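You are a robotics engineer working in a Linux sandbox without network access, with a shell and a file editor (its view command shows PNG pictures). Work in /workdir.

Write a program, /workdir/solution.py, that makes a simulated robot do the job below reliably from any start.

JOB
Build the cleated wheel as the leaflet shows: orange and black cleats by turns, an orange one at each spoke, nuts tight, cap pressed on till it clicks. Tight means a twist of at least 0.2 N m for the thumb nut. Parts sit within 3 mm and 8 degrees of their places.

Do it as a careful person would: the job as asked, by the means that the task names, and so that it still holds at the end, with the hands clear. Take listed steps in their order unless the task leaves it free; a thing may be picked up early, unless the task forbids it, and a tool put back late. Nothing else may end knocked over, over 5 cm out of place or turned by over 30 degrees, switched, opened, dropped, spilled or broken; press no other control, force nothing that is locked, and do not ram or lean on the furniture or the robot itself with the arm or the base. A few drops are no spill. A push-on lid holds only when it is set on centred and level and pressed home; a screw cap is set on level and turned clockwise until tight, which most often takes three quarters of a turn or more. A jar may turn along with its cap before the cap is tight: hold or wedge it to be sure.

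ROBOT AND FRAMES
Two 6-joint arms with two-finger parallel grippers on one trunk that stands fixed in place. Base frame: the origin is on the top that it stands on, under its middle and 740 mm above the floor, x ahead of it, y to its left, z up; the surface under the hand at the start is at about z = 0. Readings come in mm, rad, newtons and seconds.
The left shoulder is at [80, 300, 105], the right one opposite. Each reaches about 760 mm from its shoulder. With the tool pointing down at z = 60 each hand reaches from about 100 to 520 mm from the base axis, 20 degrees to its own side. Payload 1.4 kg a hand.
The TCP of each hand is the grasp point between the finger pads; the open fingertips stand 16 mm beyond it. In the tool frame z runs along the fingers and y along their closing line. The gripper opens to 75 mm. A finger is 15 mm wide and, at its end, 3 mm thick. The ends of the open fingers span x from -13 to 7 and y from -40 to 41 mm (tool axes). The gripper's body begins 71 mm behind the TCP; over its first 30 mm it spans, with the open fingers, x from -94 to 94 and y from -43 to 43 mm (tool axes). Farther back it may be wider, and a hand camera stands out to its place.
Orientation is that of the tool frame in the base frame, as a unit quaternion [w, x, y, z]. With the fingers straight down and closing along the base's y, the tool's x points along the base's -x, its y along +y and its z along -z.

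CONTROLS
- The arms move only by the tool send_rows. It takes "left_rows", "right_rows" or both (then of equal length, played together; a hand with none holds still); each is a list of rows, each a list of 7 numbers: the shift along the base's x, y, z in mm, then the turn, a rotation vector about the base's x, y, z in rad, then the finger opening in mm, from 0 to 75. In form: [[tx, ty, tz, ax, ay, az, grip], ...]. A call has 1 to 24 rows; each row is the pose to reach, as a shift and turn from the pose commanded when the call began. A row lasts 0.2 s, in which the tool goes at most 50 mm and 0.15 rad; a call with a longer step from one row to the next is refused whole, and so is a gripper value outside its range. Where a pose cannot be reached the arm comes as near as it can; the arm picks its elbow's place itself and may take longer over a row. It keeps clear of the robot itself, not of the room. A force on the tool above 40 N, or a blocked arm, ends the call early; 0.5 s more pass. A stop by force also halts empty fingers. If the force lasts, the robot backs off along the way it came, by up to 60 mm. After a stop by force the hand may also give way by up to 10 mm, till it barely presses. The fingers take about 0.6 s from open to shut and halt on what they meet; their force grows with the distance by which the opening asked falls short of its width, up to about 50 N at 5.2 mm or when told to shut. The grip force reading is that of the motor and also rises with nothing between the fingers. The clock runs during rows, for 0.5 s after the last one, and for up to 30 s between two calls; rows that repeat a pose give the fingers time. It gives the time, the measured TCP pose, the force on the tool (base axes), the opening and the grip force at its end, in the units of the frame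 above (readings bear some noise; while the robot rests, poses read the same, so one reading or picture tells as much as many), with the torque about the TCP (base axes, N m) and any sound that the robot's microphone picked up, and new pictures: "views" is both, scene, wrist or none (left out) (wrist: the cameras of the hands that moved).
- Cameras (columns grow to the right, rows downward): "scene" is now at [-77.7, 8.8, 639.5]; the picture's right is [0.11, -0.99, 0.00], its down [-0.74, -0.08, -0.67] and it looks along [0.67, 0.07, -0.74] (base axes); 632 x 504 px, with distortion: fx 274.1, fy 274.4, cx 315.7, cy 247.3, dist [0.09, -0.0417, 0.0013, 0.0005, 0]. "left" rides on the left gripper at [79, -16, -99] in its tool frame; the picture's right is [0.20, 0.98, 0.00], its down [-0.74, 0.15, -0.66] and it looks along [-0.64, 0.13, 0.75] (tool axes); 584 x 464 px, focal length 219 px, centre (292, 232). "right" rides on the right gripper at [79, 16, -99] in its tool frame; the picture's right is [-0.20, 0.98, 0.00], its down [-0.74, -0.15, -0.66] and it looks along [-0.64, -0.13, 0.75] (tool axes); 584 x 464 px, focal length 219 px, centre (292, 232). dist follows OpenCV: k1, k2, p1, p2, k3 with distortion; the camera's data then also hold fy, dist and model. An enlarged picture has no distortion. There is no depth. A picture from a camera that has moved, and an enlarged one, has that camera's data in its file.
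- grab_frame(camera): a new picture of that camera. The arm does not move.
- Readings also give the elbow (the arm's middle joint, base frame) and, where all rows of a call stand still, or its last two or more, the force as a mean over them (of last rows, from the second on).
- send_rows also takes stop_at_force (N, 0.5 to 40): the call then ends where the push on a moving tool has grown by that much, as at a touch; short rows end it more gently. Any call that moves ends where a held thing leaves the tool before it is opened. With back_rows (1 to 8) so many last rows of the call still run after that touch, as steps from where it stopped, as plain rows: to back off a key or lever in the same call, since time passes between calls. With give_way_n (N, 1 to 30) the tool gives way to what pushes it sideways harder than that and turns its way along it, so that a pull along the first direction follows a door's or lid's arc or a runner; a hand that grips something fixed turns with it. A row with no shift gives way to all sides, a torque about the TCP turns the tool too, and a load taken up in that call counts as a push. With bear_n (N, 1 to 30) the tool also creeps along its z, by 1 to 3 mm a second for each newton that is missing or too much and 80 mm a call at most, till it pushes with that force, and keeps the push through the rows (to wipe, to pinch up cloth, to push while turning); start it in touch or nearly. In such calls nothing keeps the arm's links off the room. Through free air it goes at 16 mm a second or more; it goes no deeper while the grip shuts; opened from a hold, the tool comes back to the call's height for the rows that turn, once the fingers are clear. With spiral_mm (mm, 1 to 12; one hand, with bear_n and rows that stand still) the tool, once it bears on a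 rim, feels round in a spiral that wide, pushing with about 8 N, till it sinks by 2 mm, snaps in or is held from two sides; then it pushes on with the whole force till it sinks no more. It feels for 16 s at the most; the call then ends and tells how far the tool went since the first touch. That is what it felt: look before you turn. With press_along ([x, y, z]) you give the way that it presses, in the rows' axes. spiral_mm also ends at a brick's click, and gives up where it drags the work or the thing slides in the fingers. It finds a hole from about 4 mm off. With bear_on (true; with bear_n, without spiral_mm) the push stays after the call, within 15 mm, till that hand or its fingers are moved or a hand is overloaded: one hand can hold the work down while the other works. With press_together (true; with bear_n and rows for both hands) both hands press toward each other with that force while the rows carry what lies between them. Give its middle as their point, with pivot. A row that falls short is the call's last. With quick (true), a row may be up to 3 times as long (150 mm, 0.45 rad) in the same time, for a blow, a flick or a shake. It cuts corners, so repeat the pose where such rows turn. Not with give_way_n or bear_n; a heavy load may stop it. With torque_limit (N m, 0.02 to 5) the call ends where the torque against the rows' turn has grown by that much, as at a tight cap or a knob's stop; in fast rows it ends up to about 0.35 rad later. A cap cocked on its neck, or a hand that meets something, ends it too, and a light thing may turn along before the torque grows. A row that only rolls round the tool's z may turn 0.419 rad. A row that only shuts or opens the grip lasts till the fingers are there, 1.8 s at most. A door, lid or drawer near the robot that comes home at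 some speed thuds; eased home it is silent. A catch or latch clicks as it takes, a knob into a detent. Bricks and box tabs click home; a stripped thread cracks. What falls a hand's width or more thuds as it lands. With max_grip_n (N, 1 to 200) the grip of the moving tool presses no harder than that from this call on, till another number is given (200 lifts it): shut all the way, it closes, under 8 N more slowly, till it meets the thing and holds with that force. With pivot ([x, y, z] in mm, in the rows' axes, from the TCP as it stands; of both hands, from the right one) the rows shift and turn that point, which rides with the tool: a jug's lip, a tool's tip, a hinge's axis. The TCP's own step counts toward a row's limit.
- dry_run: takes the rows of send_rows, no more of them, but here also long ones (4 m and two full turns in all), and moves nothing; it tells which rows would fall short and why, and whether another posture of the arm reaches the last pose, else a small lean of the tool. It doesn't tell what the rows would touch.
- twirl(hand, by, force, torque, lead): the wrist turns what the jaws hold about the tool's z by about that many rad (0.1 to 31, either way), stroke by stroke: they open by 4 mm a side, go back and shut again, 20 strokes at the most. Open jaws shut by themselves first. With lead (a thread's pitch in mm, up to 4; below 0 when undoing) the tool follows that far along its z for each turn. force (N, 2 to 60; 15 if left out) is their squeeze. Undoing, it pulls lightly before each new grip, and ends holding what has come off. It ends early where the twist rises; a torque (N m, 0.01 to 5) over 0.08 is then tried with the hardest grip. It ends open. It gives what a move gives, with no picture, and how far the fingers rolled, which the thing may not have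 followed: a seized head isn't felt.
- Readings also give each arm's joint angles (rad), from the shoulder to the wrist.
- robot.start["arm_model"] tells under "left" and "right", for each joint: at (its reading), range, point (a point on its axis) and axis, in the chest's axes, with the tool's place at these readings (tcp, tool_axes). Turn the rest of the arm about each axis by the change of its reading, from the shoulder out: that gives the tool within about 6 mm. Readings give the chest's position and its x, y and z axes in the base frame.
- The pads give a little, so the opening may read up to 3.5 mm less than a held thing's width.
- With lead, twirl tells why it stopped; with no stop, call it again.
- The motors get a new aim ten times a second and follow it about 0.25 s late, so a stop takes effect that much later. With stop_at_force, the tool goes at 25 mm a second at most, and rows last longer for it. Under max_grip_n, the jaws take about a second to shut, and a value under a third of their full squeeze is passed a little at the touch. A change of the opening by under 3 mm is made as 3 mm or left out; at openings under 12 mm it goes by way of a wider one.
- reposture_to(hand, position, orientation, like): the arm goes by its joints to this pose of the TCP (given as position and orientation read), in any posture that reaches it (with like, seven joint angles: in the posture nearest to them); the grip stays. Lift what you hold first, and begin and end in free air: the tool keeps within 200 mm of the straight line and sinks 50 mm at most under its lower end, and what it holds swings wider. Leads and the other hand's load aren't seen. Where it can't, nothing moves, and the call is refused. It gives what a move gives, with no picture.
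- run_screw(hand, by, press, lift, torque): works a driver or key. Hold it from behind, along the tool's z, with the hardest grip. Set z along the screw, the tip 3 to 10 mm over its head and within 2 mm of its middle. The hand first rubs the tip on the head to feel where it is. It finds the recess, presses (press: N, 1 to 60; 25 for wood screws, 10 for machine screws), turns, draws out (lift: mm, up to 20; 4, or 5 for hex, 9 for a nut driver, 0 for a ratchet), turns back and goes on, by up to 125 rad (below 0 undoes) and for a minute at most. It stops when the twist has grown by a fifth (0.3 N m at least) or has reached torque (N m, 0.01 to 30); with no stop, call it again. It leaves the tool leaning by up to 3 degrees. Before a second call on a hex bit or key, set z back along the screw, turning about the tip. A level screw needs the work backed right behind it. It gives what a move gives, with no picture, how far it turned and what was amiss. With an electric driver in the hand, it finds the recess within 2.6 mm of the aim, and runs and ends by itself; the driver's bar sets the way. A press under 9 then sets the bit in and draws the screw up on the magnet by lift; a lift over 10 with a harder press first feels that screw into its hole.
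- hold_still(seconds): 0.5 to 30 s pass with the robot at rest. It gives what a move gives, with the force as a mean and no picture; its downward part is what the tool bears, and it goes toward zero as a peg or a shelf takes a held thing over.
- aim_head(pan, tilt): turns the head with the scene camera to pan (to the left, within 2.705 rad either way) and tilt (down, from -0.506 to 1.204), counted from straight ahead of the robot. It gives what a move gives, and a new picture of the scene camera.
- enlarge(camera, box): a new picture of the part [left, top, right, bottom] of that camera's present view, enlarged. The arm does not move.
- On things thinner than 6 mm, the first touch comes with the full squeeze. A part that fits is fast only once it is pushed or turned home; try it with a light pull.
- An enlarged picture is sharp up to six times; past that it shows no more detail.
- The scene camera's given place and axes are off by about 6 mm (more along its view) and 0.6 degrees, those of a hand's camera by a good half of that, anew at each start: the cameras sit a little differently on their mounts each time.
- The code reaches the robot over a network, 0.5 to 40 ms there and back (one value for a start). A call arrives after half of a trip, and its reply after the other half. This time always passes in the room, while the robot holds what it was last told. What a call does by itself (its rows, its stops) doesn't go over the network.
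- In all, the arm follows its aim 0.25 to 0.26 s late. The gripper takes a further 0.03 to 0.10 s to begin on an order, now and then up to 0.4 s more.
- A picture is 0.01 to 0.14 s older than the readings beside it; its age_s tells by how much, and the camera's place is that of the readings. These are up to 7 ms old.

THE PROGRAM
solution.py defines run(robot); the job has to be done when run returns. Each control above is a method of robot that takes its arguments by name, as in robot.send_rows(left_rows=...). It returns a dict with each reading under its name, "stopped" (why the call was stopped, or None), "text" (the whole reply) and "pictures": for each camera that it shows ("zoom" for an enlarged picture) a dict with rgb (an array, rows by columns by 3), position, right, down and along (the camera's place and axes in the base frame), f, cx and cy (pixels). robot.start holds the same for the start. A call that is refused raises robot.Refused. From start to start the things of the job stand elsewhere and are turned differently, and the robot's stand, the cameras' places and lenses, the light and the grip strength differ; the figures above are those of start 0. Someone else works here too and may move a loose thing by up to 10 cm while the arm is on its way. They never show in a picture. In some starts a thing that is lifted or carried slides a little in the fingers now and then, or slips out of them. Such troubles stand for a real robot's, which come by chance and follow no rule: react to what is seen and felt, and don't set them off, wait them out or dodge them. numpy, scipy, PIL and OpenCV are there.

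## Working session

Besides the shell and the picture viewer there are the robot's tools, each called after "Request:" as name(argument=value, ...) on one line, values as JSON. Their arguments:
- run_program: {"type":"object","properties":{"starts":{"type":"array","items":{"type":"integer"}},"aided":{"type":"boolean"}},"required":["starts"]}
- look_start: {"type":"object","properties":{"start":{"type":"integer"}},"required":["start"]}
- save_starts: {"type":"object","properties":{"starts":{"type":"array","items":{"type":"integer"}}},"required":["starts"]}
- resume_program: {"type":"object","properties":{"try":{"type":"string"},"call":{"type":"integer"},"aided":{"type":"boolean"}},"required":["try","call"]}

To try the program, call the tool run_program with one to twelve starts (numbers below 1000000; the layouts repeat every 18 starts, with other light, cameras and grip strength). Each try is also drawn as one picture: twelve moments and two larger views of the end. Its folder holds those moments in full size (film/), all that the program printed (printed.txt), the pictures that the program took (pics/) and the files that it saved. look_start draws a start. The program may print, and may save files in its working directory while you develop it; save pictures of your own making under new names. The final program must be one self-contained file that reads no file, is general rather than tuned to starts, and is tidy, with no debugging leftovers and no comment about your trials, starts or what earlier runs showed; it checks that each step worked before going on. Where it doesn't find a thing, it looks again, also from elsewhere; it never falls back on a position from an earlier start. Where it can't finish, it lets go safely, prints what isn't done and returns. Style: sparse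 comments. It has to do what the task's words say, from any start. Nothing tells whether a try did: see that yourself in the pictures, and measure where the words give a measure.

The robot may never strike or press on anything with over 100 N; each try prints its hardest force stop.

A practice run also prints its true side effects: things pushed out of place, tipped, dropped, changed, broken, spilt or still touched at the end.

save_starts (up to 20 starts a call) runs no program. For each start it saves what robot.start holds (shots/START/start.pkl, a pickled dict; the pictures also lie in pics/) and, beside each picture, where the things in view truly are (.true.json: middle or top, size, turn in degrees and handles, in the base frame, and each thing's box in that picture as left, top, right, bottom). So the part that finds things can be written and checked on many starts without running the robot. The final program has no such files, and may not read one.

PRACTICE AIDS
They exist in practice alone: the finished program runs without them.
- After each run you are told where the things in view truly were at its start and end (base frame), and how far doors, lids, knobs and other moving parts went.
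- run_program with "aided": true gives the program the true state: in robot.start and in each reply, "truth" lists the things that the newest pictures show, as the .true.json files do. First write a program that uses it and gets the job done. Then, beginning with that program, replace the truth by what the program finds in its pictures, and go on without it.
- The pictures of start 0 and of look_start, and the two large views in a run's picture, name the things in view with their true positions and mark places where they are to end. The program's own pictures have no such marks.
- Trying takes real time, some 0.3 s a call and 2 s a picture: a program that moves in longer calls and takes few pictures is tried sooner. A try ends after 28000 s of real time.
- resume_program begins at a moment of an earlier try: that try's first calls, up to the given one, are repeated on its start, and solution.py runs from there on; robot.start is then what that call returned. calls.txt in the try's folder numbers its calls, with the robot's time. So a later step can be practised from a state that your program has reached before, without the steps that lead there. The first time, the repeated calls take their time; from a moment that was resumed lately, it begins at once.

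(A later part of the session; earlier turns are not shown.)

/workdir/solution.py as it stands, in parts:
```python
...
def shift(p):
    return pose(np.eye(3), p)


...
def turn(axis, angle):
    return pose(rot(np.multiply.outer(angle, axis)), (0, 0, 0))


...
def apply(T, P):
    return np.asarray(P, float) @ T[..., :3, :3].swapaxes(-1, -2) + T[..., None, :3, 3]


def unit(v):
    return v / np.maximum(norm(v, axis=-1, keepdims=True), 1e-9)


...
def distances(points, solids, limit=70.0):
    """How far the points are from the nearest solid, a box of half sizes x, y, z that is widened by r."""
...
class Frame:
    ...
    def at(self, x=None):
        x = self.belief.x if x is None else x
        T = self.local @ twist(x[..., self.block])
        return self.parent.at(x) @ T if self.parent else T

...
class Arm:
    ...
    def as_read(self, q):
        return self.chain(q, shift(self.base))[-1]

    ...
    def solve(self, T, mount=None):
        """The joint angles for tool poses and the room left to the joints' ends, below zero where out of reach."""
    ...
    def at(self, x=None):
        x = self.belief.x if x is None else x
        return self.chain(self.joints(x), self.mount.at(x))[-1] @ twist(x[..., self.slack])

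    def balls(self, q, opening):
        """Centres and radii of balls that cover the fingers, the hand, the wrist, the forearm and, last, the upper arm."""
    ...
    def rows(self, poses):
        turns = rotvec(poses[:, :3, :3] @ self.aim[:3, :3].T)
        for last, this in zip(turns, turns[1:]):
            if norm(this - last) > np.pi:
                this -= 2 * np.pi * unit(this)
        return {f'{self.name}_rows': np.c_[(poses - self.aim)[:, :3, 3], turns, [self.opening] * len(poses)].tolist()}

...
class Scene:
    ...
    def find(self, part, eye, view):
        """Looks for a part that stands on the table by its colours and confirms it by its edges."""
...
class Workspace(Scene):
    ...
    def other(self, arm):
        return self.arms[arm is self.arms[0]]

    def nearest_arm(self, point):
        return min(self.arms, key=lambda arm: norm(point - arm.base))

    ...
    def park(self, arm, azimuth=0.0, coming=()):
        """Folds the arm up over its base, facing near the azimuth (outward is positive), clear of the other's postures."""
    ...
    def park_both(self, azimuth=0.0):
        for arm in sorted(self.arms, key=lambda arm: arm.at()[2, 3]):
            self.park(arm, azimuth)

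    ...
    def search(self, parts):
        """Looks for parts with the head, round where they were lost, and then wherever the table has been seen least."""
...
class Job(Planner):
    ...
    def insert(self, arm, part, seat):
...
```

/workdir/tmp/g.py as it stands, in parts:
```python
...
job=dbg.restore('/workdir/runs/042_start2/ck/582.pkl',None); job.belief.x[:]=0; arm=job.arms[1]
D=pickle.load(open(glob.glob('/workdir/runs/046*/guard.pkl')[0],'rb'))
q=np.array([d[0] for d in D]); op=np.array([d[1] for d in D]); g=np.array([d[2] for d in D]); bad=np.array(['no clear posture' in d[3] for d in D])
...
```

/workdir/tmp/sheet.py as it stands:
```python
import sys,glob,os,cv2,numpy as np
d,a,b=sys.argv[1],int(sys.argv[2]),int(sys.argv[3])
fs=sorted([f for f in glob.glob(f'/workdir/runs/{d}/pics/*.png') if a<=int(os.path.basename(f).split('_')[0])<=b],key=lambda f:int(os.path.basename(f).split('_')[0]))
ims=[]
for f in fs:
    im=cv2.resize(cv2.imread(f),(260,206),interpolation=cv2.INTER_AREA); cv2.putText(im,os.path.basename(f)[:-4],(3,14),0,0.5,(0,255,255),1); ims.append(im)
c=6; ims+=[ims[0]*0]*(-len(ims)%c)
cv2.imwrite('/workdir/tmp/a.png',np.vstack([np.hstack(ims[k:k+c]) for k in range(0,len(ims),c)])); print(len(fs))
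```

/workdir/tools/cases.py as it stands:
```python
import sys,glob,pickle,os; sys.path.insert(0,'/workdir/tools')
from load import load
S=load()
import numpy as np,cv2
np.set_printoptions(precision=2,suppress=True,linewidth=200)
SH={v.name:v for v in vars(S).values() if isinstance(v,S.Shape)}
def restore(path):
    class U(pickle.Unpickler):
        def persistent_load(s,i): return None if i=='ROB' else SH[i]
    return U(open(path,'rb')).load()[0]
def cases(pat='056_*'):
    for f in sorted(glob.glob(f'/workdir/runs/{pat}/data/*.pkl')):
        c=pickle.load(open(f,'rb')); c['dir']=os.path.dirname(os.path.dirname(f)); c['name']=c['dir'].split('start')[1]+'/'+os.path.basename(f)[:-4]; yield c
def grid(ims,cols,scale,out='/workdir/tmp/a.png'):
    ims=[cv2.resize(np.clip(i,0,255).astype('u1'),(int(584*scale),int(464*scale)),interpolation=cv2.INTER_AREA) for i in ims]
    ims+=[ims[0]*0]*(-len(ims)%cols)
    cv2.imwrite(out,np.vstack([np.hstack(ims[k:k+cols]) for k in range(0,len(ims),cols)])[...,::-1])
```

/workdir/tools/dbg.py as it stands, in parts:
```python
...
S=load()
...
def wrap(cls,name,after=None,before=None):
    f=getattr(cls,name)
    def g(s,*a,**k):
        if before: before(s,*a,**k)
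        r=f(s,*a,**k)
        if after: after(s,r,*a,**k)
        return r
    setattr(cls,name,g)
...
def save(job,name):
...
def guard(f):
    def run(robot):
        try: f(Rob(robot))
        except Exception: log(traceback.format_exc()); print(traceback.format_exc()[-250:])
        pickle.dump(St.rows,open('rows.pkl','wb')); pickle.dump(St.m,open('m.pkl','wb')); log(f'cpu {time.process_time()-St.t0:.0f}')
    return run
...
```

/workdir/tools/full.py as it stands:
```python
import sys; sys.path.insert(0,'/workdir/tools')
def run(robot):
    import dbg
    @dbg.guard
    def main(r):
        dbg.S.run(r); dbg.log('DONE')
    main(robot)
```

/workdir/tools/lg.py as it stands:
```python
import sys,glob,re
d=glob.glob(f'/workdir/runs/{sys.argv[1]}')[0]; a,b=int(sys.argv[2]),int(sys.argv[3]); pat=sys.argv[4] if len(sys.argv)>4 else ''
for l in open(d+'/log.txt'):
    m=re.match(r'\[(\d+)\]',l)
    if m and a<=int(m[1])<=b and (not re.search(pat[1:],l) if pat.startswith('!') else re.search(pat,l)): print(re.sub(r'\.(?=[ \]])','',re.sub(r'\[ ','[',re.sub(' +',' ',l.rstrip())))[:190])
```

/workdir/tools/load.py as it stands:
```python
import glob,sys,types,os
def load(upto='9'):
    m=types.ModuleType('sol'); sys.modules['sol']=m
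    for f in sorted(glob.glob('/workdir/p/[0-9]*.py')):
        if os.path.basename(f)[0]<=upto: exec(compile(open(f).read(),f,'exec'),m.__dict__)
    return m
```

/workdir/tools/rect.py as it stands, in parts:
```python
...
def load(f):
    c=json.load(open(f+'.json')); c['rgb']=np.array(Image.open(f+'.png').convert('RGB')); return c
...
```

```bash
cd /workdir && ls runs/072_start233/pics | grep png | sort -n | tail -45 | tr '\n' ' '; python3 tmp/sheet.py 072_start233 930 1150; sed -n 885,1010p runs/072_start233/calls.txt | awk '{printf "%s %s %s;",$1,$2,substr($4,1,4)}'
```

```text
1129_zoom.png 1181_zoom.png 1182_zoom.png 1183_zoom.png 1192_zoom.png 1194_zoom.png 1196_zoom.png 1199_zoom.png 1203_zoom.png 1204_zoom.png 1205_zoom.png 1207_zoom.png 1208_zoom.png 1210_zoom.png 1211_zoom.png 1212_zoom.png 1226_zoom.png 1227_zoom.png 1260_zoom.png 1261_zoom.png 1264_zoom.png 1265_zoom.png 1266_zoom.png 1275_zoom.png 1317_zoom.png 1318_zoom.png 1319_zoom.png 1327_zoom.png 1329_zoom.png 1331_zoom.png 1334_zoom.png 1337_zoom.png 1338_zoom.png 1339_zoom.png 1344_zoom.png 1345_zoom.png 1347_zoom.png 1348_zoom.png 1349_zoom.png 1358_zoom.png 1359_zoom.png 1360_zoom.png 1363_zoom.png 1364_zoom.png 1365_zoom.png 26
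885 873.0 send;886 874.3 send;887 878.0 send;888 879.4 send;889 880.5 send;890 881.8 send;891 883.1 send;892 884.5 send;893 885.8 send;894 887.1 send;895 888.4 send;896 889.8 send;897 891.1 send;898 892.8 send;899 892.8 enla;900 892.9 enla;901 893.0 enla;902 893.3 dry_;903 893.4 dry_;904 893.4 dry_;905 893.4 dry_;906 893.5 dry_;907 893.5 dry_;908 893.5 dry_;909 893.6 dry_;910 893.6 dry_;911 893.6 dry_;912 893.6 dry_;913 893.6 dry_;914 893.6 dry_;915 893.7 dry_;916 893.7 dry_;917 893.7 dry_;918 893.7 dry_;919 893.7 dry_;920 893.8 dry_;921 893.8 dry_;922 893.8 dry_;923 894.3 dry_;924 898.9 send;925 903.2 send;926 903.2 enla;927 904.8 send;928 904.8 enla;929 906.3 send;930 907.0 repo;931 908.3 send;932 909.1 send;933 909.8 repo;934 911.1 send;935 911.8 send;936 912.6 repo;937 913.9 send;938 914.6 send;939 915.8 send;940 916.9 send;941 917.6 repo;942 918.7 send;943 919.6 send;944 920.3 repo;945 921.4 send;946 922.7 send;947 923.5 repo;948 924.6 send;949 925.5 send;950 926.3 repo;951 927.5 send;952 929.4 send;953 929.6 dry_;954 929.6 dry_;955 929.6 dry_;956 929.7 dry_;957 929.7 dry_;958 929.7 dry_;959 929.8 dry_;960 929.8 dry_;961 929.8 dry_;962 929.9 dry_;963 929.9 dry_;964 929.9 dry_;965 929.9 dry_;966 930.0 dry_;967 930.0 dry_;968 930.0 dry_;969 930.1 dry_;970 930.1 dry_;971 930.1 dry_;972 930.1 dry_;973 930.2 dry_;974 930.2 dry_;975 930.2 dry_;976 930.3 dry_;977 930.3 dry_;978 930.4 dry_;979 939.1 dry_;980 939.1 dry_;981 939.1 dry_;982 939.2 dry_;983 939.2 dry_;984 939.3 dry_;985 939.3 dry_;986 939.3 dry_;987 939.4 dry_;988 939.4 dry_;989 939.4 dry_;990 939.5 dry_;991 939.5 dry_;992 939.5 dry_;993 939.6 dry_;994 939.6 dry_;995 939.6 dry_;996 939.7 dry_;997 939.7 dry_;998 939.7 dry_;999 939.8 dry_;1000 939.8 dry_;1001 939.9 dry_;1002 939.9 dry_;1003 939.9 dry_;1004 939.9 dry_;1005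 940.0 dry_;1006 940.0 dry_;1007 940.0 dry_;1008 940.1 dry_;1009 940.1 dry_;1010 940.1 dry_;
```

View /workdir/tmp/a.png

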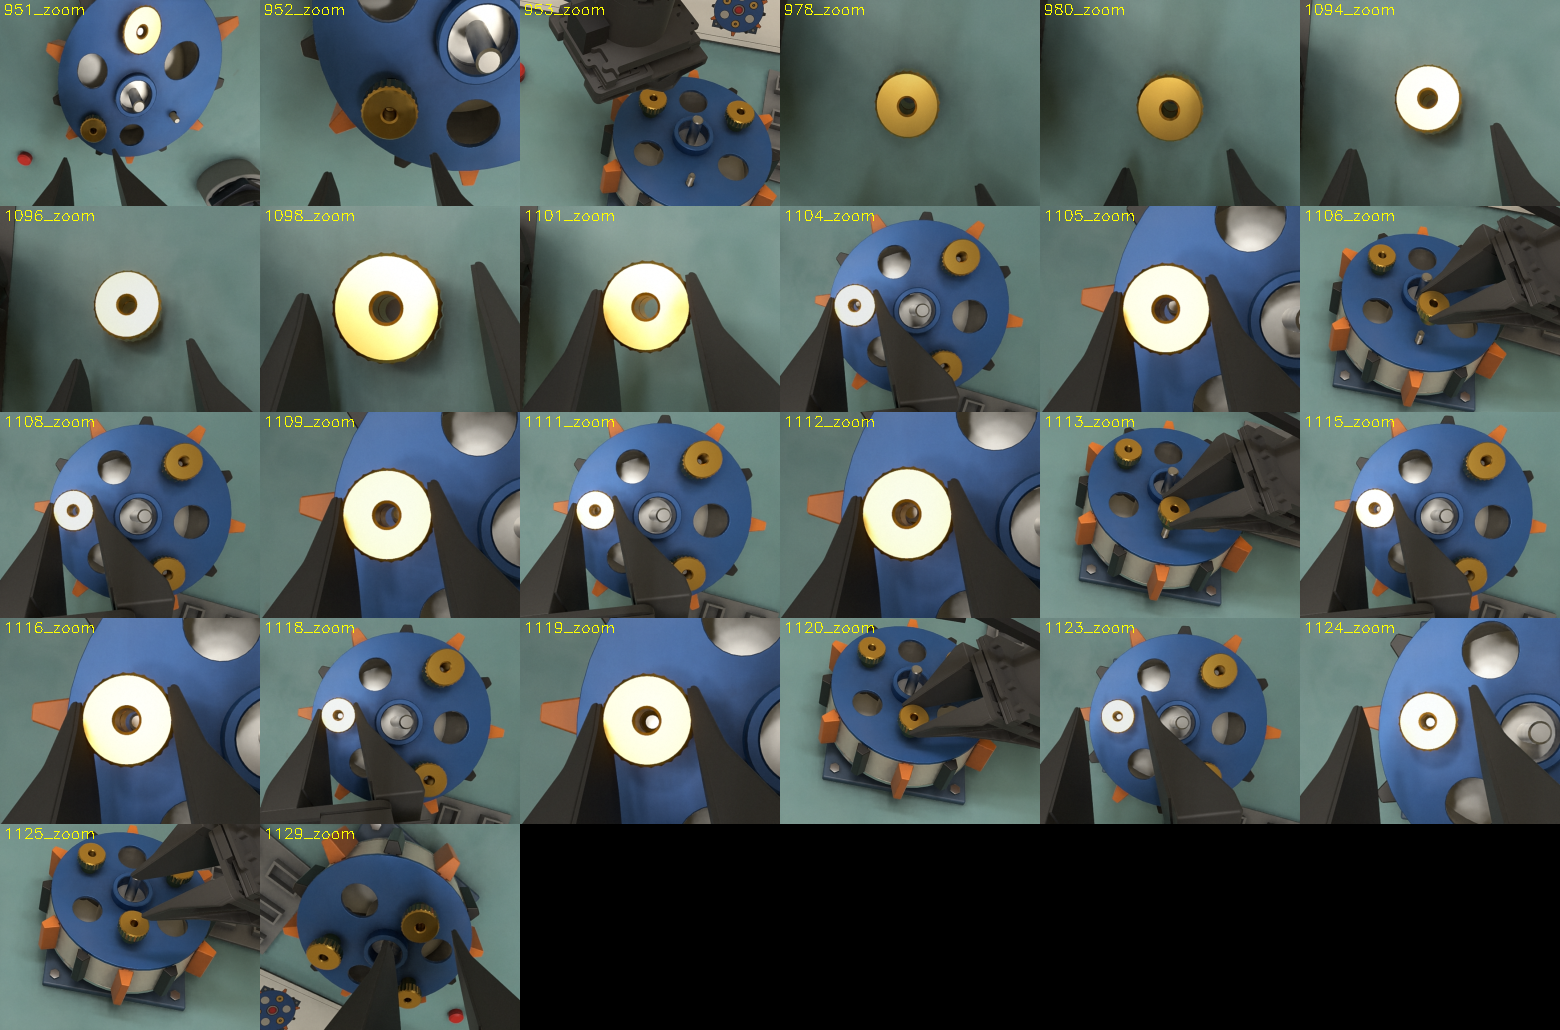

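```bash
cd /workdir && python3 tmp/sheet.py 072_start228 673 810
```

```text
43
```

View /workdir/tmp/a.png

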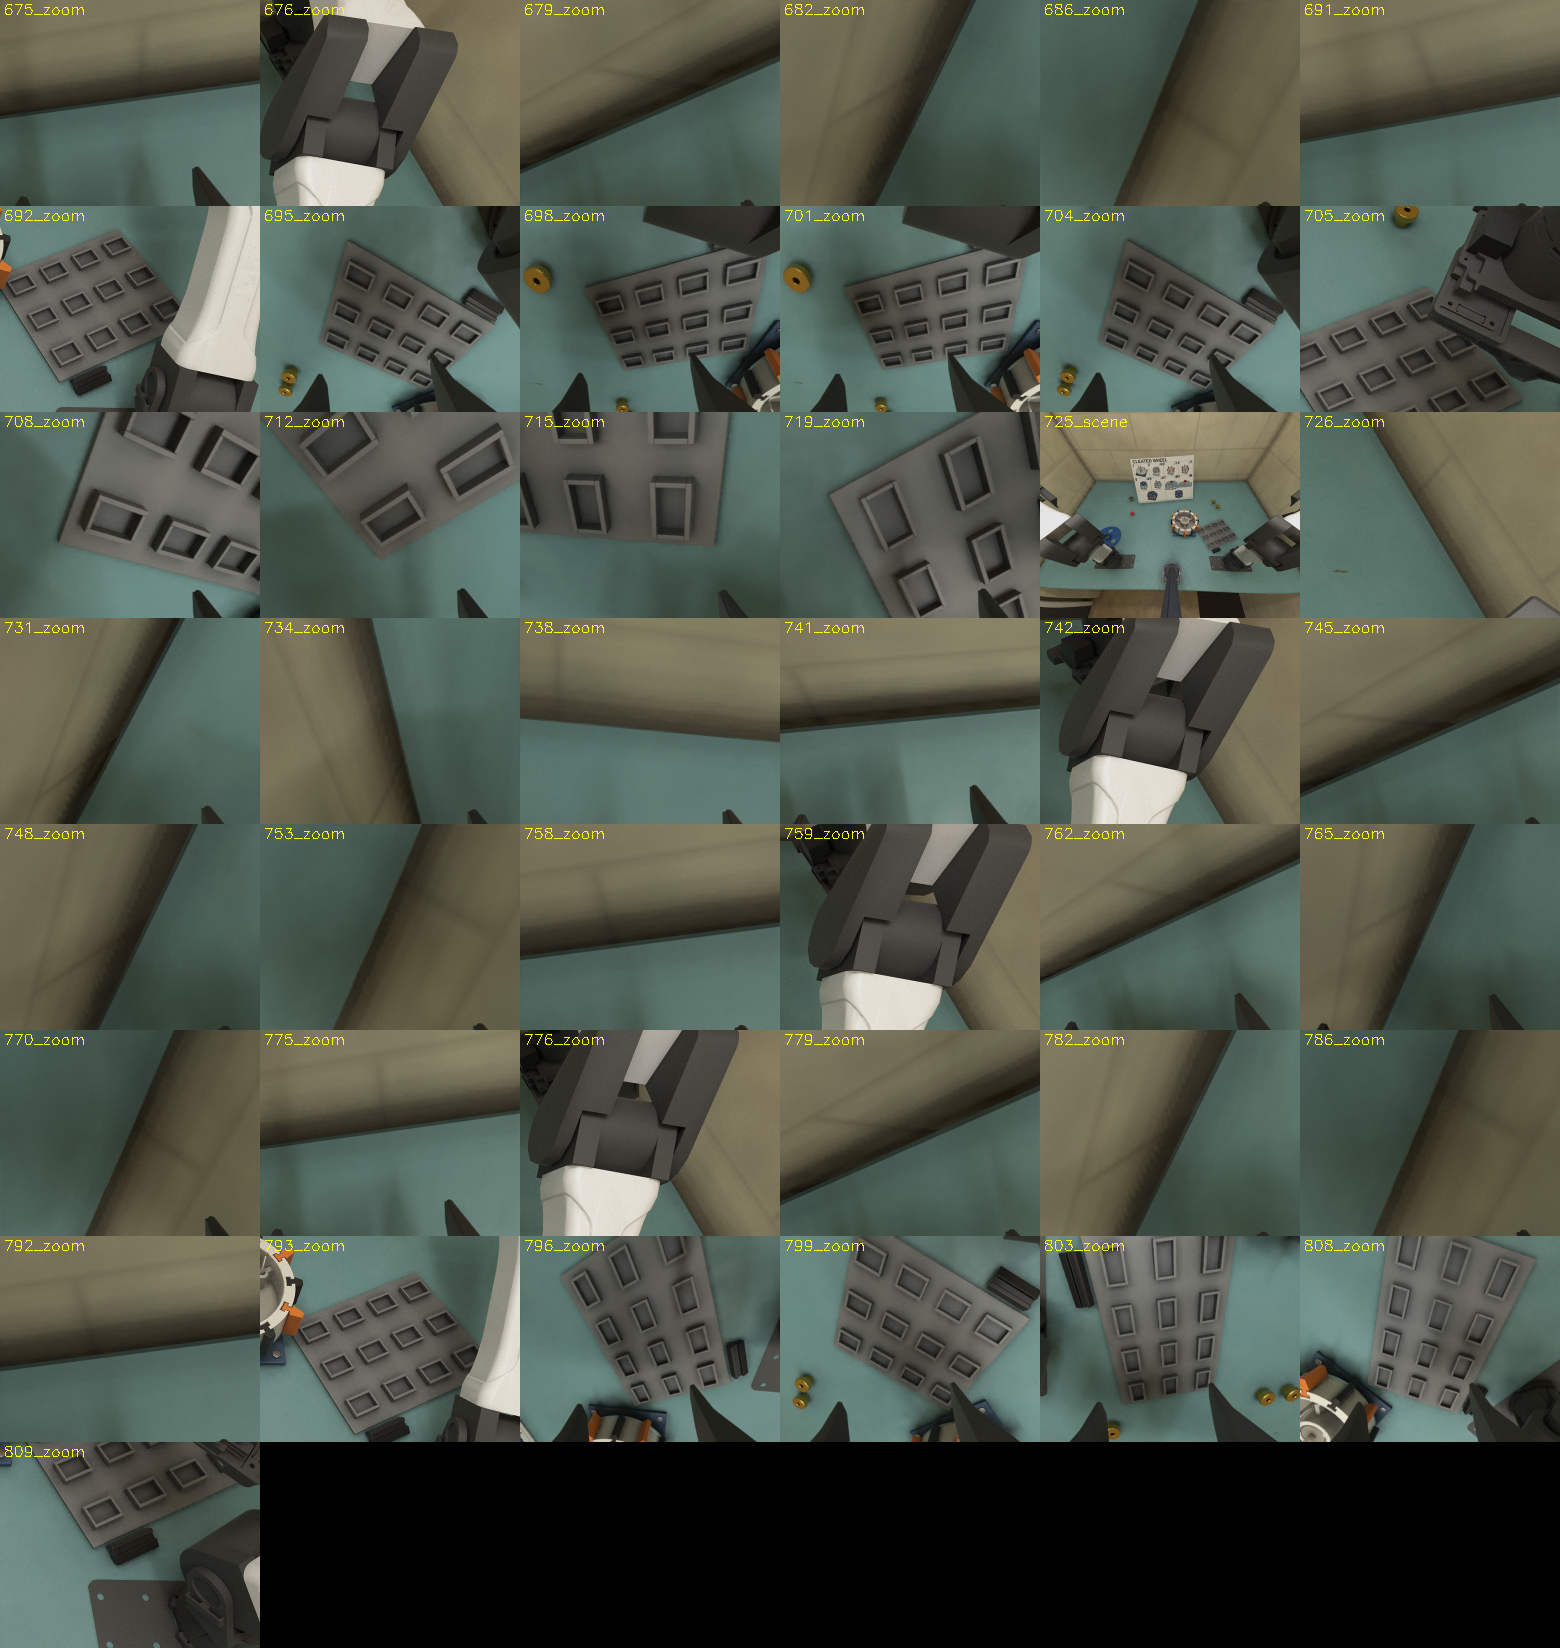

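```bash
cd /workdir && cat >> tools/dbg.py <<'E'
wrap(S.Job,'fetch',None,lambda s,part,seat:part.lost and part.tries<2 and save(s,'FALLEN'))
E
cat tools/res.py; sed -n 1,118p p/4_belief.py | sed -n '/class Part/,$p'; cp tools/full.py solution.py
```

```text
import sys,os,re; sys.path.insert(0,'/workdir/tools')
def run(robot):
    import dbg
    from dbg import S,log,np,K,cv2
    @dbg.guard
    def main(r):
        job=dbg.restore('/workdir/runs/RUN/ck/CALL.pkl',r); dbg.rest(job,COUNT)
        job.park_both()
        job.head.whole(); log('DONE'); print('DONE')
    main(robot)
class Part(Frame):
    def __init__(self, belief, shape):
        super().__init__(belief, np.eye(4), np.zeros(6))
        self.shape, self.seat, self.tries = shape, None, 0
        self.found = self.lost = self.done = False

    def lose(self):
        self.put(self.at(), np.zeros(6))
        self.found, self.lost, self.seat = False, True, None

    def in_own_axes(self, sigma):
        return np.diag(sigma) @ np.kron(np.eye(2), self.at()[:3, :3])

    def lay(self, T, sigma):
        """Like put, with the deviations in the base's axes."""
        self.put(T, np.zeros(6))
        self.blur(self.in_own_axes(sigma))

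    def middle(self):
        return apply(self.at(), self.shape.middle)[0]


class Eye(Frame):
    def __init__(self, robot, belief, name, sigma, arm=None):
        self.robot, self.name = robot, name
        self.first = View(robot.start['pictures'][name])
        super().__init__(belief, inv(arm.aim) @ self.first.given if arm else self.first.given, sigma, arm)

    def whole(self):
        return View(self.robot.grab_frame(camera=self.name)['pictures'][self.name], self.first.gain)

    def zoom(self, point, radius):
        full = self.first
        P = apply(inv(self.at()), point)
        uv = cv2.projectPoints(P, np.zeros(3), np.zeros(3), full.lens, full.distortion)[0].ravel()
        half = full.size / 2 * np.clip(2 * radius * full.f * norm(P) / P[0, 2] ** 2 / full.size[1], 1 / 6, 1)
        uv = np.clip(uv, half, full.size - half)
        reply = self.robot.enlarge(camera=self.name, box=[int(v) for v in np.round([*(uv - half), *(uv + half)])])
        return View(reply['pictures']['zoom'], full.gain)
```

Request:
run_program(starts=[228,233])

```text
start 228: the program ran to its end; ended at 1117 s after 1120 calls; force stops 0; side effects: none; picture: runs/073_start228/film.png
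truly, at the start (base frame, mm): wheel drum middle [229.0, 211.0, 23.0], turned -86.0 degrees; tall cleat middle [156.0, -224.0, 27.0], turned -66.0 degrees; low cleat middle [196.0, -316.0, 27.0], turned -66.0 degrees; tall cleat middle [176.0, -270.0, 27.0], turned -66.0 degrees; low cleat middle [216.0, -361.0, 27.0], turned -66.0 degrees; tall cleat middle [202.0, -204.0, 27.0], turned -66.0 degrees; low cleat middle [242.0, -295.0, 27.0], turned -66.0 degrees; tall cleat middle [222.0, -250.0, 27.0], turned -66.0 degrees; low cleat middle [262.0, -341.0, 27.0], turned -66.0 degrees; tall cleat middle [247.0, -184.0, 27.0], turned -66.0 degrees; low cleat middle [288.0, -275.0, 27.0], turned -66.0 degrees; tall cleat middle [267.0, -230.0, 27.0], turned -66.0 degrees; low cleat middle [308.0, -321.0, 27.0], turned -66.0 degrees; clamp plate middle [195.0, 391.0, 8.0], turned -89.0 degrees; flanged bearing middle [513.0, 319.0, 11.0], turned -73.0 degrees; thumb nut middle [436.0, -327.0, 13.0], turned -74.0 degrees
truly, at the end (base frame, mm): wheel drum middle [275.0, -75.0, 58.0], turned -90.0 degrees; tall cleat middle [353.0, -74.0, 58.0], turned 0.0 degrees; low cleat middle [340.0, -112.0, 58.0], turned -30.0 degrees; tall cleat middle [313.0, -142.0, 58.0], turned -64.0 degrees; low cleat middle [340.0, -37.0, 58.0], turned 30.0 degrees; tall cleat middle [235.0, -142.0, 58.0], turned -121.0 degrees; low cleat middle [275.0, -150.0, 58.0], turned -89.0 degrees; tall cleat middle [196.0, -74.0, 58.0], turned 180.0 degrees; low cleat middle [275.0, 1.0, 58.0], turned 88.0 degrees; tall cleat middle [236.0, -6.0, 58.0], turned 120.0 degrees; low cleat middle [210.0, -112.0, 58.0], turned -150.0 degrees; tall cleat middle [314.0, -7.0, 58.0], turned 60.0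 degrees; low cleat middle [210.0, -37.0, 58.0], turned 151.0 degrees; clamp plate middle [275.0, -75.0, 89.0], turned 150.0 degrees; flanged bearing middle [275.0, -75.0, 96.0], turned -124.0 degrees; thumb nut middle [227.0, -75.0, 98.0], turned -135.0 degrees
The wheel is built.

start 233: the program ran to its end; ended at 1143 s after 1205 calls; force stops 0; side effects: none; picture: runs/073_start233/film.png
truly, at the start (base frame, mm): wheel drum middle [203.0, 227.0, 23.0], turned -98.0 degrees; tall cleat middle [318.0, -182.0, 27.0], turned -98.0 degrees; low cleat middle [303.0, -281.0, 27.0], turned -98.0 degrees; tall cleat middle [310.0, -232.0, 27.0], turned -98.0 degrees; low cleat middle [296.0, -331.0, 27.0], turned -98.0 degrees; tall cleat middle [367.0, -190.0, 27.0], turned -98.0 degrees; low cleat middle [353.0, -289.0, 27.0], turned -98.0 degrees; tall cleat middle [360.0, -239.0, 27.0], turned -98.0 degrees; low cleat middle [345.0, -338.0, 27.0], turned -98.0 degrees; tall cleat middle [417.0, -197.0, 27.0], turned -98.0 degrees; low cleat middle [402.0, -296.0, 27.0], turned -98.0 degrees; tall cleat middle [409.0, -247.0, 27.0], turned -98.0 degrees; low cleat middle [395.0, -345.0, 27.0], turned -98.0 degrees; clamp plate middle [215.0, 481.0, 8.0], turned -138.0 degrees; flanged bearing middle [369.0, 386.0, 11.0], turned -128.0 degrees; thumb nut middle [154.0, -303.0, 13.0], turned -91.0 degrees
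truly, at the end (base frame, mm): wheel drum middle [275.0, -75.0, 58.0], turned 149.0 degrees; tall cleat middle [353.0, -75.0, 58.0], turned 0.0 degrees; low cleat middle [209.0, -112.0, 58.0], turned -151.0 degrees; tall cleat middle [314.0, -143.0, 58.0], turned -61.0 degrees; low cleat middle [340.0, -113.0, 58.0], turned -28.0 degrees; tall cleat middle [235.0, -143.0, 58.0], turned -120.0 degrees; low cleat middle [274.0, -150.0, 58.0], turned -91.0 degrees; tall cleat middle [236.0, -7.0, 58.0], turned 120.0 degrees; low cleat middle [275.0, 0.0, 58.0], turned 90.0 degrees; tall cleat middle [196.0, -75.0, 58.0], turned 180.0 degrees; low cleat middle [210.0, -37.0, 58.0], turned 151.0 degrees; tall cleat middle [314.0, -7.0, 58.0], turned 59.0 degrees; low cleat middle [340.0, -38.0, 58.0], turned 30.0 degrees; clamp plate middle [275.0, -75.0, 89.0], turned 150.0 degrees; flanged bearing middle [275.0, -75.0, 96.0], turned 171.0 degrees; thumb nut middle [227.0, -75.0, 98.0], turned -111.0 degrees
The wheel is built.
```

```bash
cd /workdir && cp safe_072.py solution.py; for s in 228 233; do echo == $s; grep -n "TROUBLE\|HULL\|LOCATE\|SHOVE\|FALLEN" runs/073_start$s/log.txt | cut -c1-220; grep "dry_run" runs/073_start$s/log.txt | cut -c1-420 | tail -4;  grep -c "dry_run" runs/073_start$s/log.txt; done; grep "PLAN thumb" runs/073_start233/log.txt
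```

```text
== 228
84:[70] TROUBLE the left arm stopped: stopped in row 6 (left hand): the held thing left the tool; the commanded pose is now the measured one
98:[77] CHECKPOINT FALLEN 77 cpu 15
0
== 233
1194:[896] TROUBLE the right arm stopped: out of reach
[932] dry_run ["right hand would fall short: row 4, 5, 6, 7, 8, 9, 10, 11, 12, 13, 14, 15, 16, 17, 18, 19, 20, 21, 22, 23, 24 (row 4: the arm would meet the robot's body; short by 5.0 mm and 0.087 rad; no clear posture reaches the last pose from here)"] None
[933] dry_run ["right hand would fall short: row 6, 7, 8, 9, 10, 11, 12, 13, 14, 15, 16, 17, 18, 19, 20, 21, 22, 23, 24 (row 6: the arm would meet the robot's body; short by 5.0 mm and 0.105 rad; another posture of the arm reaches the last pose)"] None
[934] dry_run ["right hand would fall short: row 10, 11, 12, 13, 14, 15, 16, 17, 18, 19, 20, 21, 22, 23, 24 (row 10: the arm would meet the robot's body; short by 2.0 mm and 0.105 rad; another posture of the arm reaches the last pose)"] None
[935] dry_run ["right hand would fall short: row 8, 9, 10, 11, 12, 13, 14, 15, 16, 17, 18, 19, 20, 21, 22, 23, 24 (row 8: the arm would meet the robot's body; short by 2.0 mm and 0.07 rad; another posture of the arm reaches the last pose)"] None
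55
[654] PLAN thumb nut 1.11 right 0 0.0 [ 0.  0. 50.  0.  0. 20.]
[748] PLAN thumb nut 1.23 right 1 10.0 [ 0.  0. 50.  0.  0. 20.]
[889] PLAN thumb nut 2.52 right 29 17.0 [ 0.  0. 50.  0.  0. 20.]
[935] PLAN thumb nut 3.08 right 28 24.0 [ 10. -23.  50.  10. -23.  10.]
```

```bash
cd /workdir && python3 tools/lg.py 073_start233 870 945 | grep -v "match#" | sed 's/right hand would fall short: row \([0-9]*\)[0-9, ]*/short \1../; s/the arm would meet the robot.s body/BODY/; s/no clear posture reaches the last pose from here/NOCLEAR/; s/another posture of the arm reaches the last pose/OTHER/' | cut -c1-150 | awk 'NR<8 || NR>16' | head -80; sed -n 1,145p p/1_geometry.py | sed -n '/def distances/,/^$/p'
```

```text
[870] dry_run ["short 23..(row 23: BODY; short by 7.0 mm and 0.017 rad; NOCLEAR; it does
[871] dry_run ["short 24..(row 24: BODY; short by 12.0 mm and 0.122 rad; NOCLEAR; it does wi
[872] dry_run ["short 23..(row 23: BODY; short by 4.0 mm and 0.035 rad; NOCLEAR; it does
[873] dry_run ["short 24..(row 24: BODY; short by 14.0 mm and 0.035 rad; NOCLEAR; it does wi
[874] dry_run ["short 24..(row 24: BODY; short by 11.0 mm and 0.122 rad; NOCLEAR; it does wi
[875] dry_run ["short 23..(row 23: BODY; short by 9.0 mm and 0.087 rad; NOCLEAR; it does
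[876] dry_run ["short 24..(row 24: BODY; short by 4.0 mm and 0.052 rad; NOCLEAR; it does wit
[886] dry_run ["short 23..(row 23: BODY; short by 9.0 mm and 0.105 rad; NOCLEAR; it does
[889] PLAN thumb nut 2.52 right 29 17.0 [0 0 50 0 0 20]
[891] move right 2 [156 -300 81] err [0.7 0.5 1.2] [2 -5 -4 2 1 -0] F [1 0.9 0.1]
[893] move right 4 [156 -301 50] err [-0.7 0.4 2.3] [0 -3 -8 12 -3 5] F [-0.2 0.3 0.3]
[895] send_rows ["right hand out of reach, approached as far as the arm can: row 2 (row 2: BODY; short by 7.0 mm and 0.0 rad)"] None
[896] TROUBLE the right arm stopped: out of reach
[897] grip right (np.float64(50.9),) 50.8 0.1
[898] move right 5 [160 -299 100] err [0.8 -0.4 0.1] [-2 -3 0 -2 2 -7] F [-1 0.3 -0.3]
[899] dry_run ["short 6..(row 6: BODY; short by 5.0 mm and 0.105
[900] dry_run ["short 13..(row 13: BODY; short by 24.0 mm and 0.105 rad; no clear posture
[901] dry_run ["short 6..(row 6: BODY; short by 4.0 mm and 0.087
[902] dry_run ["short 6..(row 6: BODY; short by 6.0 mm and 0.122
[903] dry_run ["short 5..(row 5: BODY; short by 4.0 mm and 0.
[904] dry_run ["short 5..(row 5: BODY; short by 5.0 mm and 0.
[905] dry_run ["short 6..(row 6: BODY; short by 3.0 mm and 0.052
[906] dry_run ["short 6..(row 6: BODY; short by 7.0 mm and 0.14 
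[907] dry_run ["short 5..(row 5: BODY; short by 6.0 mm and 0.
[908] dry_run ["short 9..(row 9: BODY; short by 14.0 mm and 0.087 rad; no
[909] dry_run ["short 6..(row 6: BODY; short by 7.0 mm and 0.14 
[910] dry_run ["short 6..(row 6: BODY; short by 3.0 mm and 0.07 
[911] dry_run ["short 13..(row 13: BODY; short by 20.0 mm and 0.087 rad; no clear posture
[912] dry_run ["short 5..(row 5: BODY; short by 5.0 mm and 0.
[913] dry_run ["short 13..(row 13: BODY; short by 25.0 mm and 0.105 rad; no clear posture
[914] dry_run ["short 13..(row 13: BODY; short by 22.0 mm and 0.07 rad; no clear posture 
[915] dry_run ["short 5..(row 5: BODY; short by 6.0 mm and 0.
[916] dry_run ["short 5..(row 5: BODY; short by 4.0 mm and 0.
[917] dry_run ["short 9..(row 9: BODY; short by 3.0 mm and 0.0 rad; no clear posture reaches the last
[918] dry_run ["short 13..(row 13: BODY; short by 23.0 mm and 0.087 rad; no clear posture
[919] dry_run ["short 5..(row 5: BODY; short by 7.0 mm and 0.
[920] dry_run ["short 6..(row 6: BODY; short by 8.0 mm and 0.157
[921] dry_run ["short 6..(row 6: BODY; short by 5.0 mm and 0.105
[922] dry_run ["short 5..(row 5: BODY; short by 3.0 mm and 0.
[923] dry_run ["short 6..(row 6: BODY; short by 5.0 mm and 0.105
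[924] dry_run ["short 7..(row 7: BODY; short by 3.0 mm and 0.14 rad
[925] dry_run ["short 6..(row 6: BODY; short by 7.0 mm and 0.14 
[926] dry_run ["short 6..(row 6: BODY; short by 5.0 mm and 0.105
[927] dry_run ["short 10..(row 10: BODY; short by 1.0 mm and 0.052 rad; another p
[928] dry_run ["short 6..(row 6: BODY; short by 7.0 mm and 0.14 
[929] dry_run ["short 6..(row 6: BODY; short by 5.0 mm and 0.105
[930] dry_run ["short 5..(row 5: BODY; short by 8.0 mm and 0.
[931] dry_run ["short 6..(row 6: BODY; short by 5.0 mm and 0.105
[932] dry_run ["short 4..(row 4: BODY; short by 5.0 mm and
[933] dry_run ["short 6..(row 6: BODY; short by 5.0 mm and 0.105
[934] dry_run ["short 10..(row 10: BODY; short by 2.0 mm and 0.105 rad; anoth
[935] dry_run ["short 8..(row 8: BODY; short by 2.0 mm and 0.07 rad; a
[935] PLAN thumb nut 3.08 right 28 24.0 [10 -23 50 10 -23 10]
[939] move right 3 [166 -331 80] err [-1.1 1.1 -2 ] [8 4 7 -5 5 3] F [-0.3 0.3 0.4]
[941] move right 4 [166 -330 40] err [-1.4 1 -1.7] [0 7 6 -5 -1 -8] F [0.1 -0.1 0.4]
[943] move right 3 [157 -308 30] err [-0.8 0.6 -0.2] [-0 -3 4 -0 -1 -2] F [1 -0.9 0.5]
[945] grip right (0,) 24.9 52.4
[945] PICK 26.0 [27.4 28.77 30.15] 24.9
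def distances(points, solids, limit=70.0):
    """How far the points are from the nearest solid, a box of half sizes x, y, z that is widened by r."""
    flat = np.reshape(points, (-1, 3)).astype('f4')
    gaps = np.full(len(flat), float(limit))
    for T, (x, y, z, r) in solids:
        P = abs((flat - T[:3, 3].astype('f4')) @ T[:3, :3].astype('f4')).T
        a, b, c = P[0] - x, P[1] - y, P[2] - z
        near = np.flatnonzero((c < limit) & (a < r + limit) & (b < r + limit))
        gaps[near] = np.minimum(gaps[near], outside(outside(a[near], b[near]) - r, c[near]))
    return gaps.reshape(np.shape(points)[:-1])
```

```bash
cd /workdir && cat > tools/guardmap.py <<'E'
import sys,os,re,pickle; sys.path.insert(0,'/workdir/tools')
def run(robot):
    from load import load
    import numpy as np
    S=load(); rng=np.random.default_rng(int(re.findall(r'\d+',os.getcwd())[-1]))
    job=S.Job(robot)
    for part in (job.leaflet,*job.nuts): job.find(part,job.head,job.head.first)
    job.park_both(0.0)
    out=[]
    def trial(arm,lo,hi,maxtilt):
        N=S.shift(arm.base)
        while True:
            p=rng.uniform(lo,hi); a=rng.uniform(0,6.283); tilt=rng.uniform(0,maxtilt)
            T=S.shift(p)@S.turn(S.Z,a)@S.turn(S.Y,np.pi-tilt)@S.turn(S.Z,rng.uniform(0,6.283))
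            near=job.nearest_arm(p)
            o=S.unit(S.unit((p-near.base)*(1,1,0))+S.X*rng.uniform(0,1.5)+S.Z*rng.uniform(0,2))
            path=S.shift(np.outer(np.linspace(76,0,20),o))@T
            q,room=arm.solve(path,N)
            if room.min()<0.04: continue
            G=[(T_,s) for T_,s in S.GUARDED]
            c,r=arm.balls(q[[0,-1]],75); c=S.apply(N@np.linalg.inv(arm.mount.at()),c.reshape(-1,3)).reshape(2,-1,3)
            g=(S.distances(c[:,:-4],G,200)-r[:-4]).min(1)
            if g[0]>20 and g[1]<8: break
        lead=arm.as_read(np.linspace(arm.q,q[0],6)[1:-1])
        poses=np.concatenate([lead,path])
        try: text=robot.dry_run(**arm.rows(poses))['text']
        except robot.Refused as e: return
        text=[l for l in text.split('\n') if 'row' in l][0]
        out.append(dict(arm=arm.name,poses=poses,q=q,text=text,other=job.other(arm).q.copy()))
    L,R=job.arms
    for n in range(700): trial(R,(20,-480,12),(190,-130,70),1.25)
    job.park(R,1.2)
    for n in range(300): trial(L,(60,-330,12),(180,0,60),1.4)
    pickle.dump(out,open('guard.pkl','wb'))
E
cp tools/guardmap.py solution.py
```

```text
(no output)
```

Request:
run_program(starts=[233], aided=true)

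```text
start 233: the program ran to its end; ended at 22 s after 1008 calls; force stops 0; side effects: none; picture: runs/074_start233/film.png
truly, at the start (base frame, mm): wheel drum middle [203.0, 227.0, 23.0], turned -98.0 degrees; tall cleat middle [318.0, -182.0, 27.0], turned -98.0 degrees; low cleat middle [303.0, -281.0, 27.0], turned -98.0 degrees; tall cleat middle [310.0, -232.0, 27.0], turned -98.0 degrees; low cleat middle [296.0, -331.0, 27.0], turned -98.0 degrees; tall cleat middle [367.0, -190.0, 27.0], turned -98.0 degrees; low cleat middle [353.0, -289.0, 27.0], turned -98.0 degrees; tall cleat middle [360.0, -239.0, 27.0], turned -98.0 degrees; low cleat middle [345.0, -338.0, 27.0], turned -98.0 degrees; tall cleat middle [417.0, -197.0, 27.0], turned -98.0 degrees; low cleat middle [402.0, -296.0, 27.0], turned -98.0 degrees; tall cleat middle [409.0, -247.0, 27.0], turned -98.0 degrees; low cleat middle [395.0, -345.0, 27.0], turned -98.0 degrees; clamp plate middle [215.0, 481.0, 8.0], turned -138.0 degrees; flanged bearing middle [369.0, 386.0, 11.0], turned -128.0 degrees; thumb nut middle [154.0, -303.0, 13.0], turned -91.0 degrees
truly, at the end (base frame, mm): wheel drum middle [203.0, 227.0, 23.0], turned -98.0 degrees; tall cleat middle [318.0, -182.0, 27.0], turned -98.0 degrees; low cleat middle [303.0, -281.0, 27.0], turned -98.0 degrees; tall cleat middle [310.0, -232.0, 27.0], turned -98.0 degrees; low cleat middle [296.0, -331.0, 27.0], turned -98.0 degrees; tall cleat middle [367.0, -190.0, 27.0], turned -98.0 degrees; low cleat middle [353.0, -289.0, 27.0], turned -98.0 degrees; tall cleat middle [360.0, -239.0, 27.0], turned -98.0 degrees; low cleat middle [345.0, -338.0, 27.0], turned -98.0 degrees; tall cleat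 middle [417.0, -197.0, 27.0], turned -98.0 degrees; low cleat middle [402.0, -296.0, 27.0], turned -98.0 degrees; tall cleat middle [409.0, -247.0, 27.0], turned -98.0 degrees; low cleat middle [395.0, -345.0, 27.0], turned -98.0 degrees; clamp plate middle [215.0, 481.0, 8.0], turned -138.0 degrees; flanged bearing middle [369.0, 386.0, 11.0], turned -128.0 degrees; thumb nut middle [154.0, -303.0, 13.0], turned -91.0 degrees
```

```bash
cd /workdir && cp safe_072.py solution.py; cat > tmp/g1.py <<'E'
import sys; sys.path.insert(0,'/workdir/tools')
from cases import *
import re,collections
D=pickle.load(open('/workdir/runs/074_start233/guard.pkl','rb'))
job=restore('/workdir/runs/071_start138/ck/509.pkl')
for a in job.arms: a.mount.at=lambda x=None,a=a:S.shift(a.base)
A={a.name:a for a in job.arms}
for d in D:
    m=re.search(r'\(row (\d+): ([^;]*);',d['text']); d['first']=int(m[1])-5 if m else 20; d['why']=m[2] if m else ''
if __name__=='__main__':
    print(len(D),collections.Counter((d['arm'],d['why'],d['first']>0) for d in D))
    for name in A:
        arm=A[name]; rows=[]
        for d in D:
            if d['arm']==name and 0<d['first']<20:
                q=d['q'][d['first']-1:d['first']+1].mean(0); c,r=arm.balls(q,75)
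                g=np.array([S.distances(c[:-4],[s],200)-r[:-4] for s in S.GUARDED]+[np.linalg.norm(c[:-4,None]-c[-4:],axis=2).min(1)-45-r[:-4]+np.r_[np.zeros(len(r)-8),[999]*4]])
                i,k=np.unravel_index(g.argmin(),g.shape); rows.append((i,k,g.min(),*c[k]))
        rows=np.array(rows); print(name,np.percentile(rows[:,2],[1,5,25,50,75,95,99]))
        for key in sorted(set(map(tuple,rows[:,:2]))):
            s=rows[(rows[:,:2]==key).all(1)]
            if len(s)>3: print(int(key[0]),int(key[1]),len(s),np.percentile(s[:,2],[5,25,50,75,95]).round(1))
E
python3 tmp/g1.py
```

```text
1000 Counter({('right', "the arm would meet the robot's body", True): 508, ('left', "the arm would meet the robot's body", True): 124, ('right', '', True): 122, ('left', '', True): 122, ('right', "the arm would meet the robot's body", False): 70, ('left', 'the arm would meet the other arm', True): 41, ('left', 'the arm would meet the other arm', False): 13})
left [-24.89 -13.98  -5.37   0.49   7.87  24.08  41.57]
0 0 7 [-3.4  0.7 17.1 20.3 26.8]
0 7 6 [-5.9 -5.  -0.6  9.2 32.3]
0 14 23 [-8.9 -3.9 -2.5 -1.7 20.3]
0 15 9 [-13.   -3.8   1.3   3.8  13.8]
0 16 4 [-6.3 -2.9  0.7  3.1  3.1]
0 19 4 [-5.   0.8  3.3  4.   5.5]
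0 21 4 [ 0.5  0.5  6.3 18.6 34.4]
0 24 5 [-1.2 -1.1 -0.5  9.5 11.9]
0 27 6 [-2.1 -1.2  8.4 24.7 38.1]
2 37 5 [ 8.1  8.9  9.4 17.9 20.5]
2 45 11 [-20.9  -8.4  -0.8   5.3   6.4]
3 14 9 [-16.9 -12.6  -2.6   3.9  11. ]
3 18 4 [-6.1 -4.7 -1.1  2.1  2.7]
3 21 4 [-19.  -14.4  -3.4   9.6  19. ]
3 37 5 [-6.6 -2.7  3.3  3.5  4.7]
3 45 6 [-23.9 -15.7  -4.2   8.5  16.7]
right [-33.86 -27.61  -7.81  -0.5   11.18  29.31  36.83]
0 0 34 [-11.1  -5.7  -2.7   8.1  23.9]
0 1 14 [-5.8 -3.  -1.7  1.3 14. ]
0 2 9 [-3.2 -1.3 -0.6  1.5 25.6]
0 4 10 [-0.3  2.   3.1  9.7 20.3]
0 5 6 [-1.7 -0.4  0.6 10.2 15.7]
0 7 12 [-9.2 -7.  -4.8 -2.  25.9]
0 8 11 [-9.7 -5.   0.4 10.3 22.3]
0 10 10 [-1.6 -0.2  5.3 16.8 22.8]
0 11 7 [-7.6 -5.4  6.4 20.3 27.5]
0 13 13 [-3.7  0.9  4.1 10.9 34.8]
0 14 25 [-7.4 -3.8 -1.3  1.2 13.9]
0 15 19 [-2.9 -1.6  0.7  7.4 15.4]
0 16 13 [-8.8 -3.  -1.8  1.2 14.7]
0 18 11 [-1.2  1.4  7.  21.1 30.5]
0 19 12 [-10.9  -6.1   0.9  12.1  28.3]
0 21 12 [-4.9 -1.9  2.7 14.3 33.2]
0 22 11 [-9.1 -5.2 -3.4 22.6 28.9]
0 24 11 [-9.1 -6.  -2.  10.4 28.1]
0 25 11 [-6.5 -3.9 -1.7  0.5 20.6]
0 27 12 [-10.2  -5.1   2.3  13.8  23. ]
0 37 7 [-7.2 -2.5  1.4  6.5 14.3]
0 40 5 [ 2.   5.   8.2 28.8 33.1]
0 45 16 [-12.5  -4.5   5.   12.2  27.2]
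4 11 16 [12.9 18.7 24.  33.2 36.8]
4 13 4 [17.8 22.6 26.1 29.1 32.7]
4 25 13 [12.3 15.3 16.8 18.6 34.4]
4 27 7 [12.6 17.2 18.6 27.6 36.4]
4 45 146 [-33.6 -25.2 -15.2  -0.6  15.4]
4 49 4 [-0.1  1.5  3.2  7.4 15. ]
```

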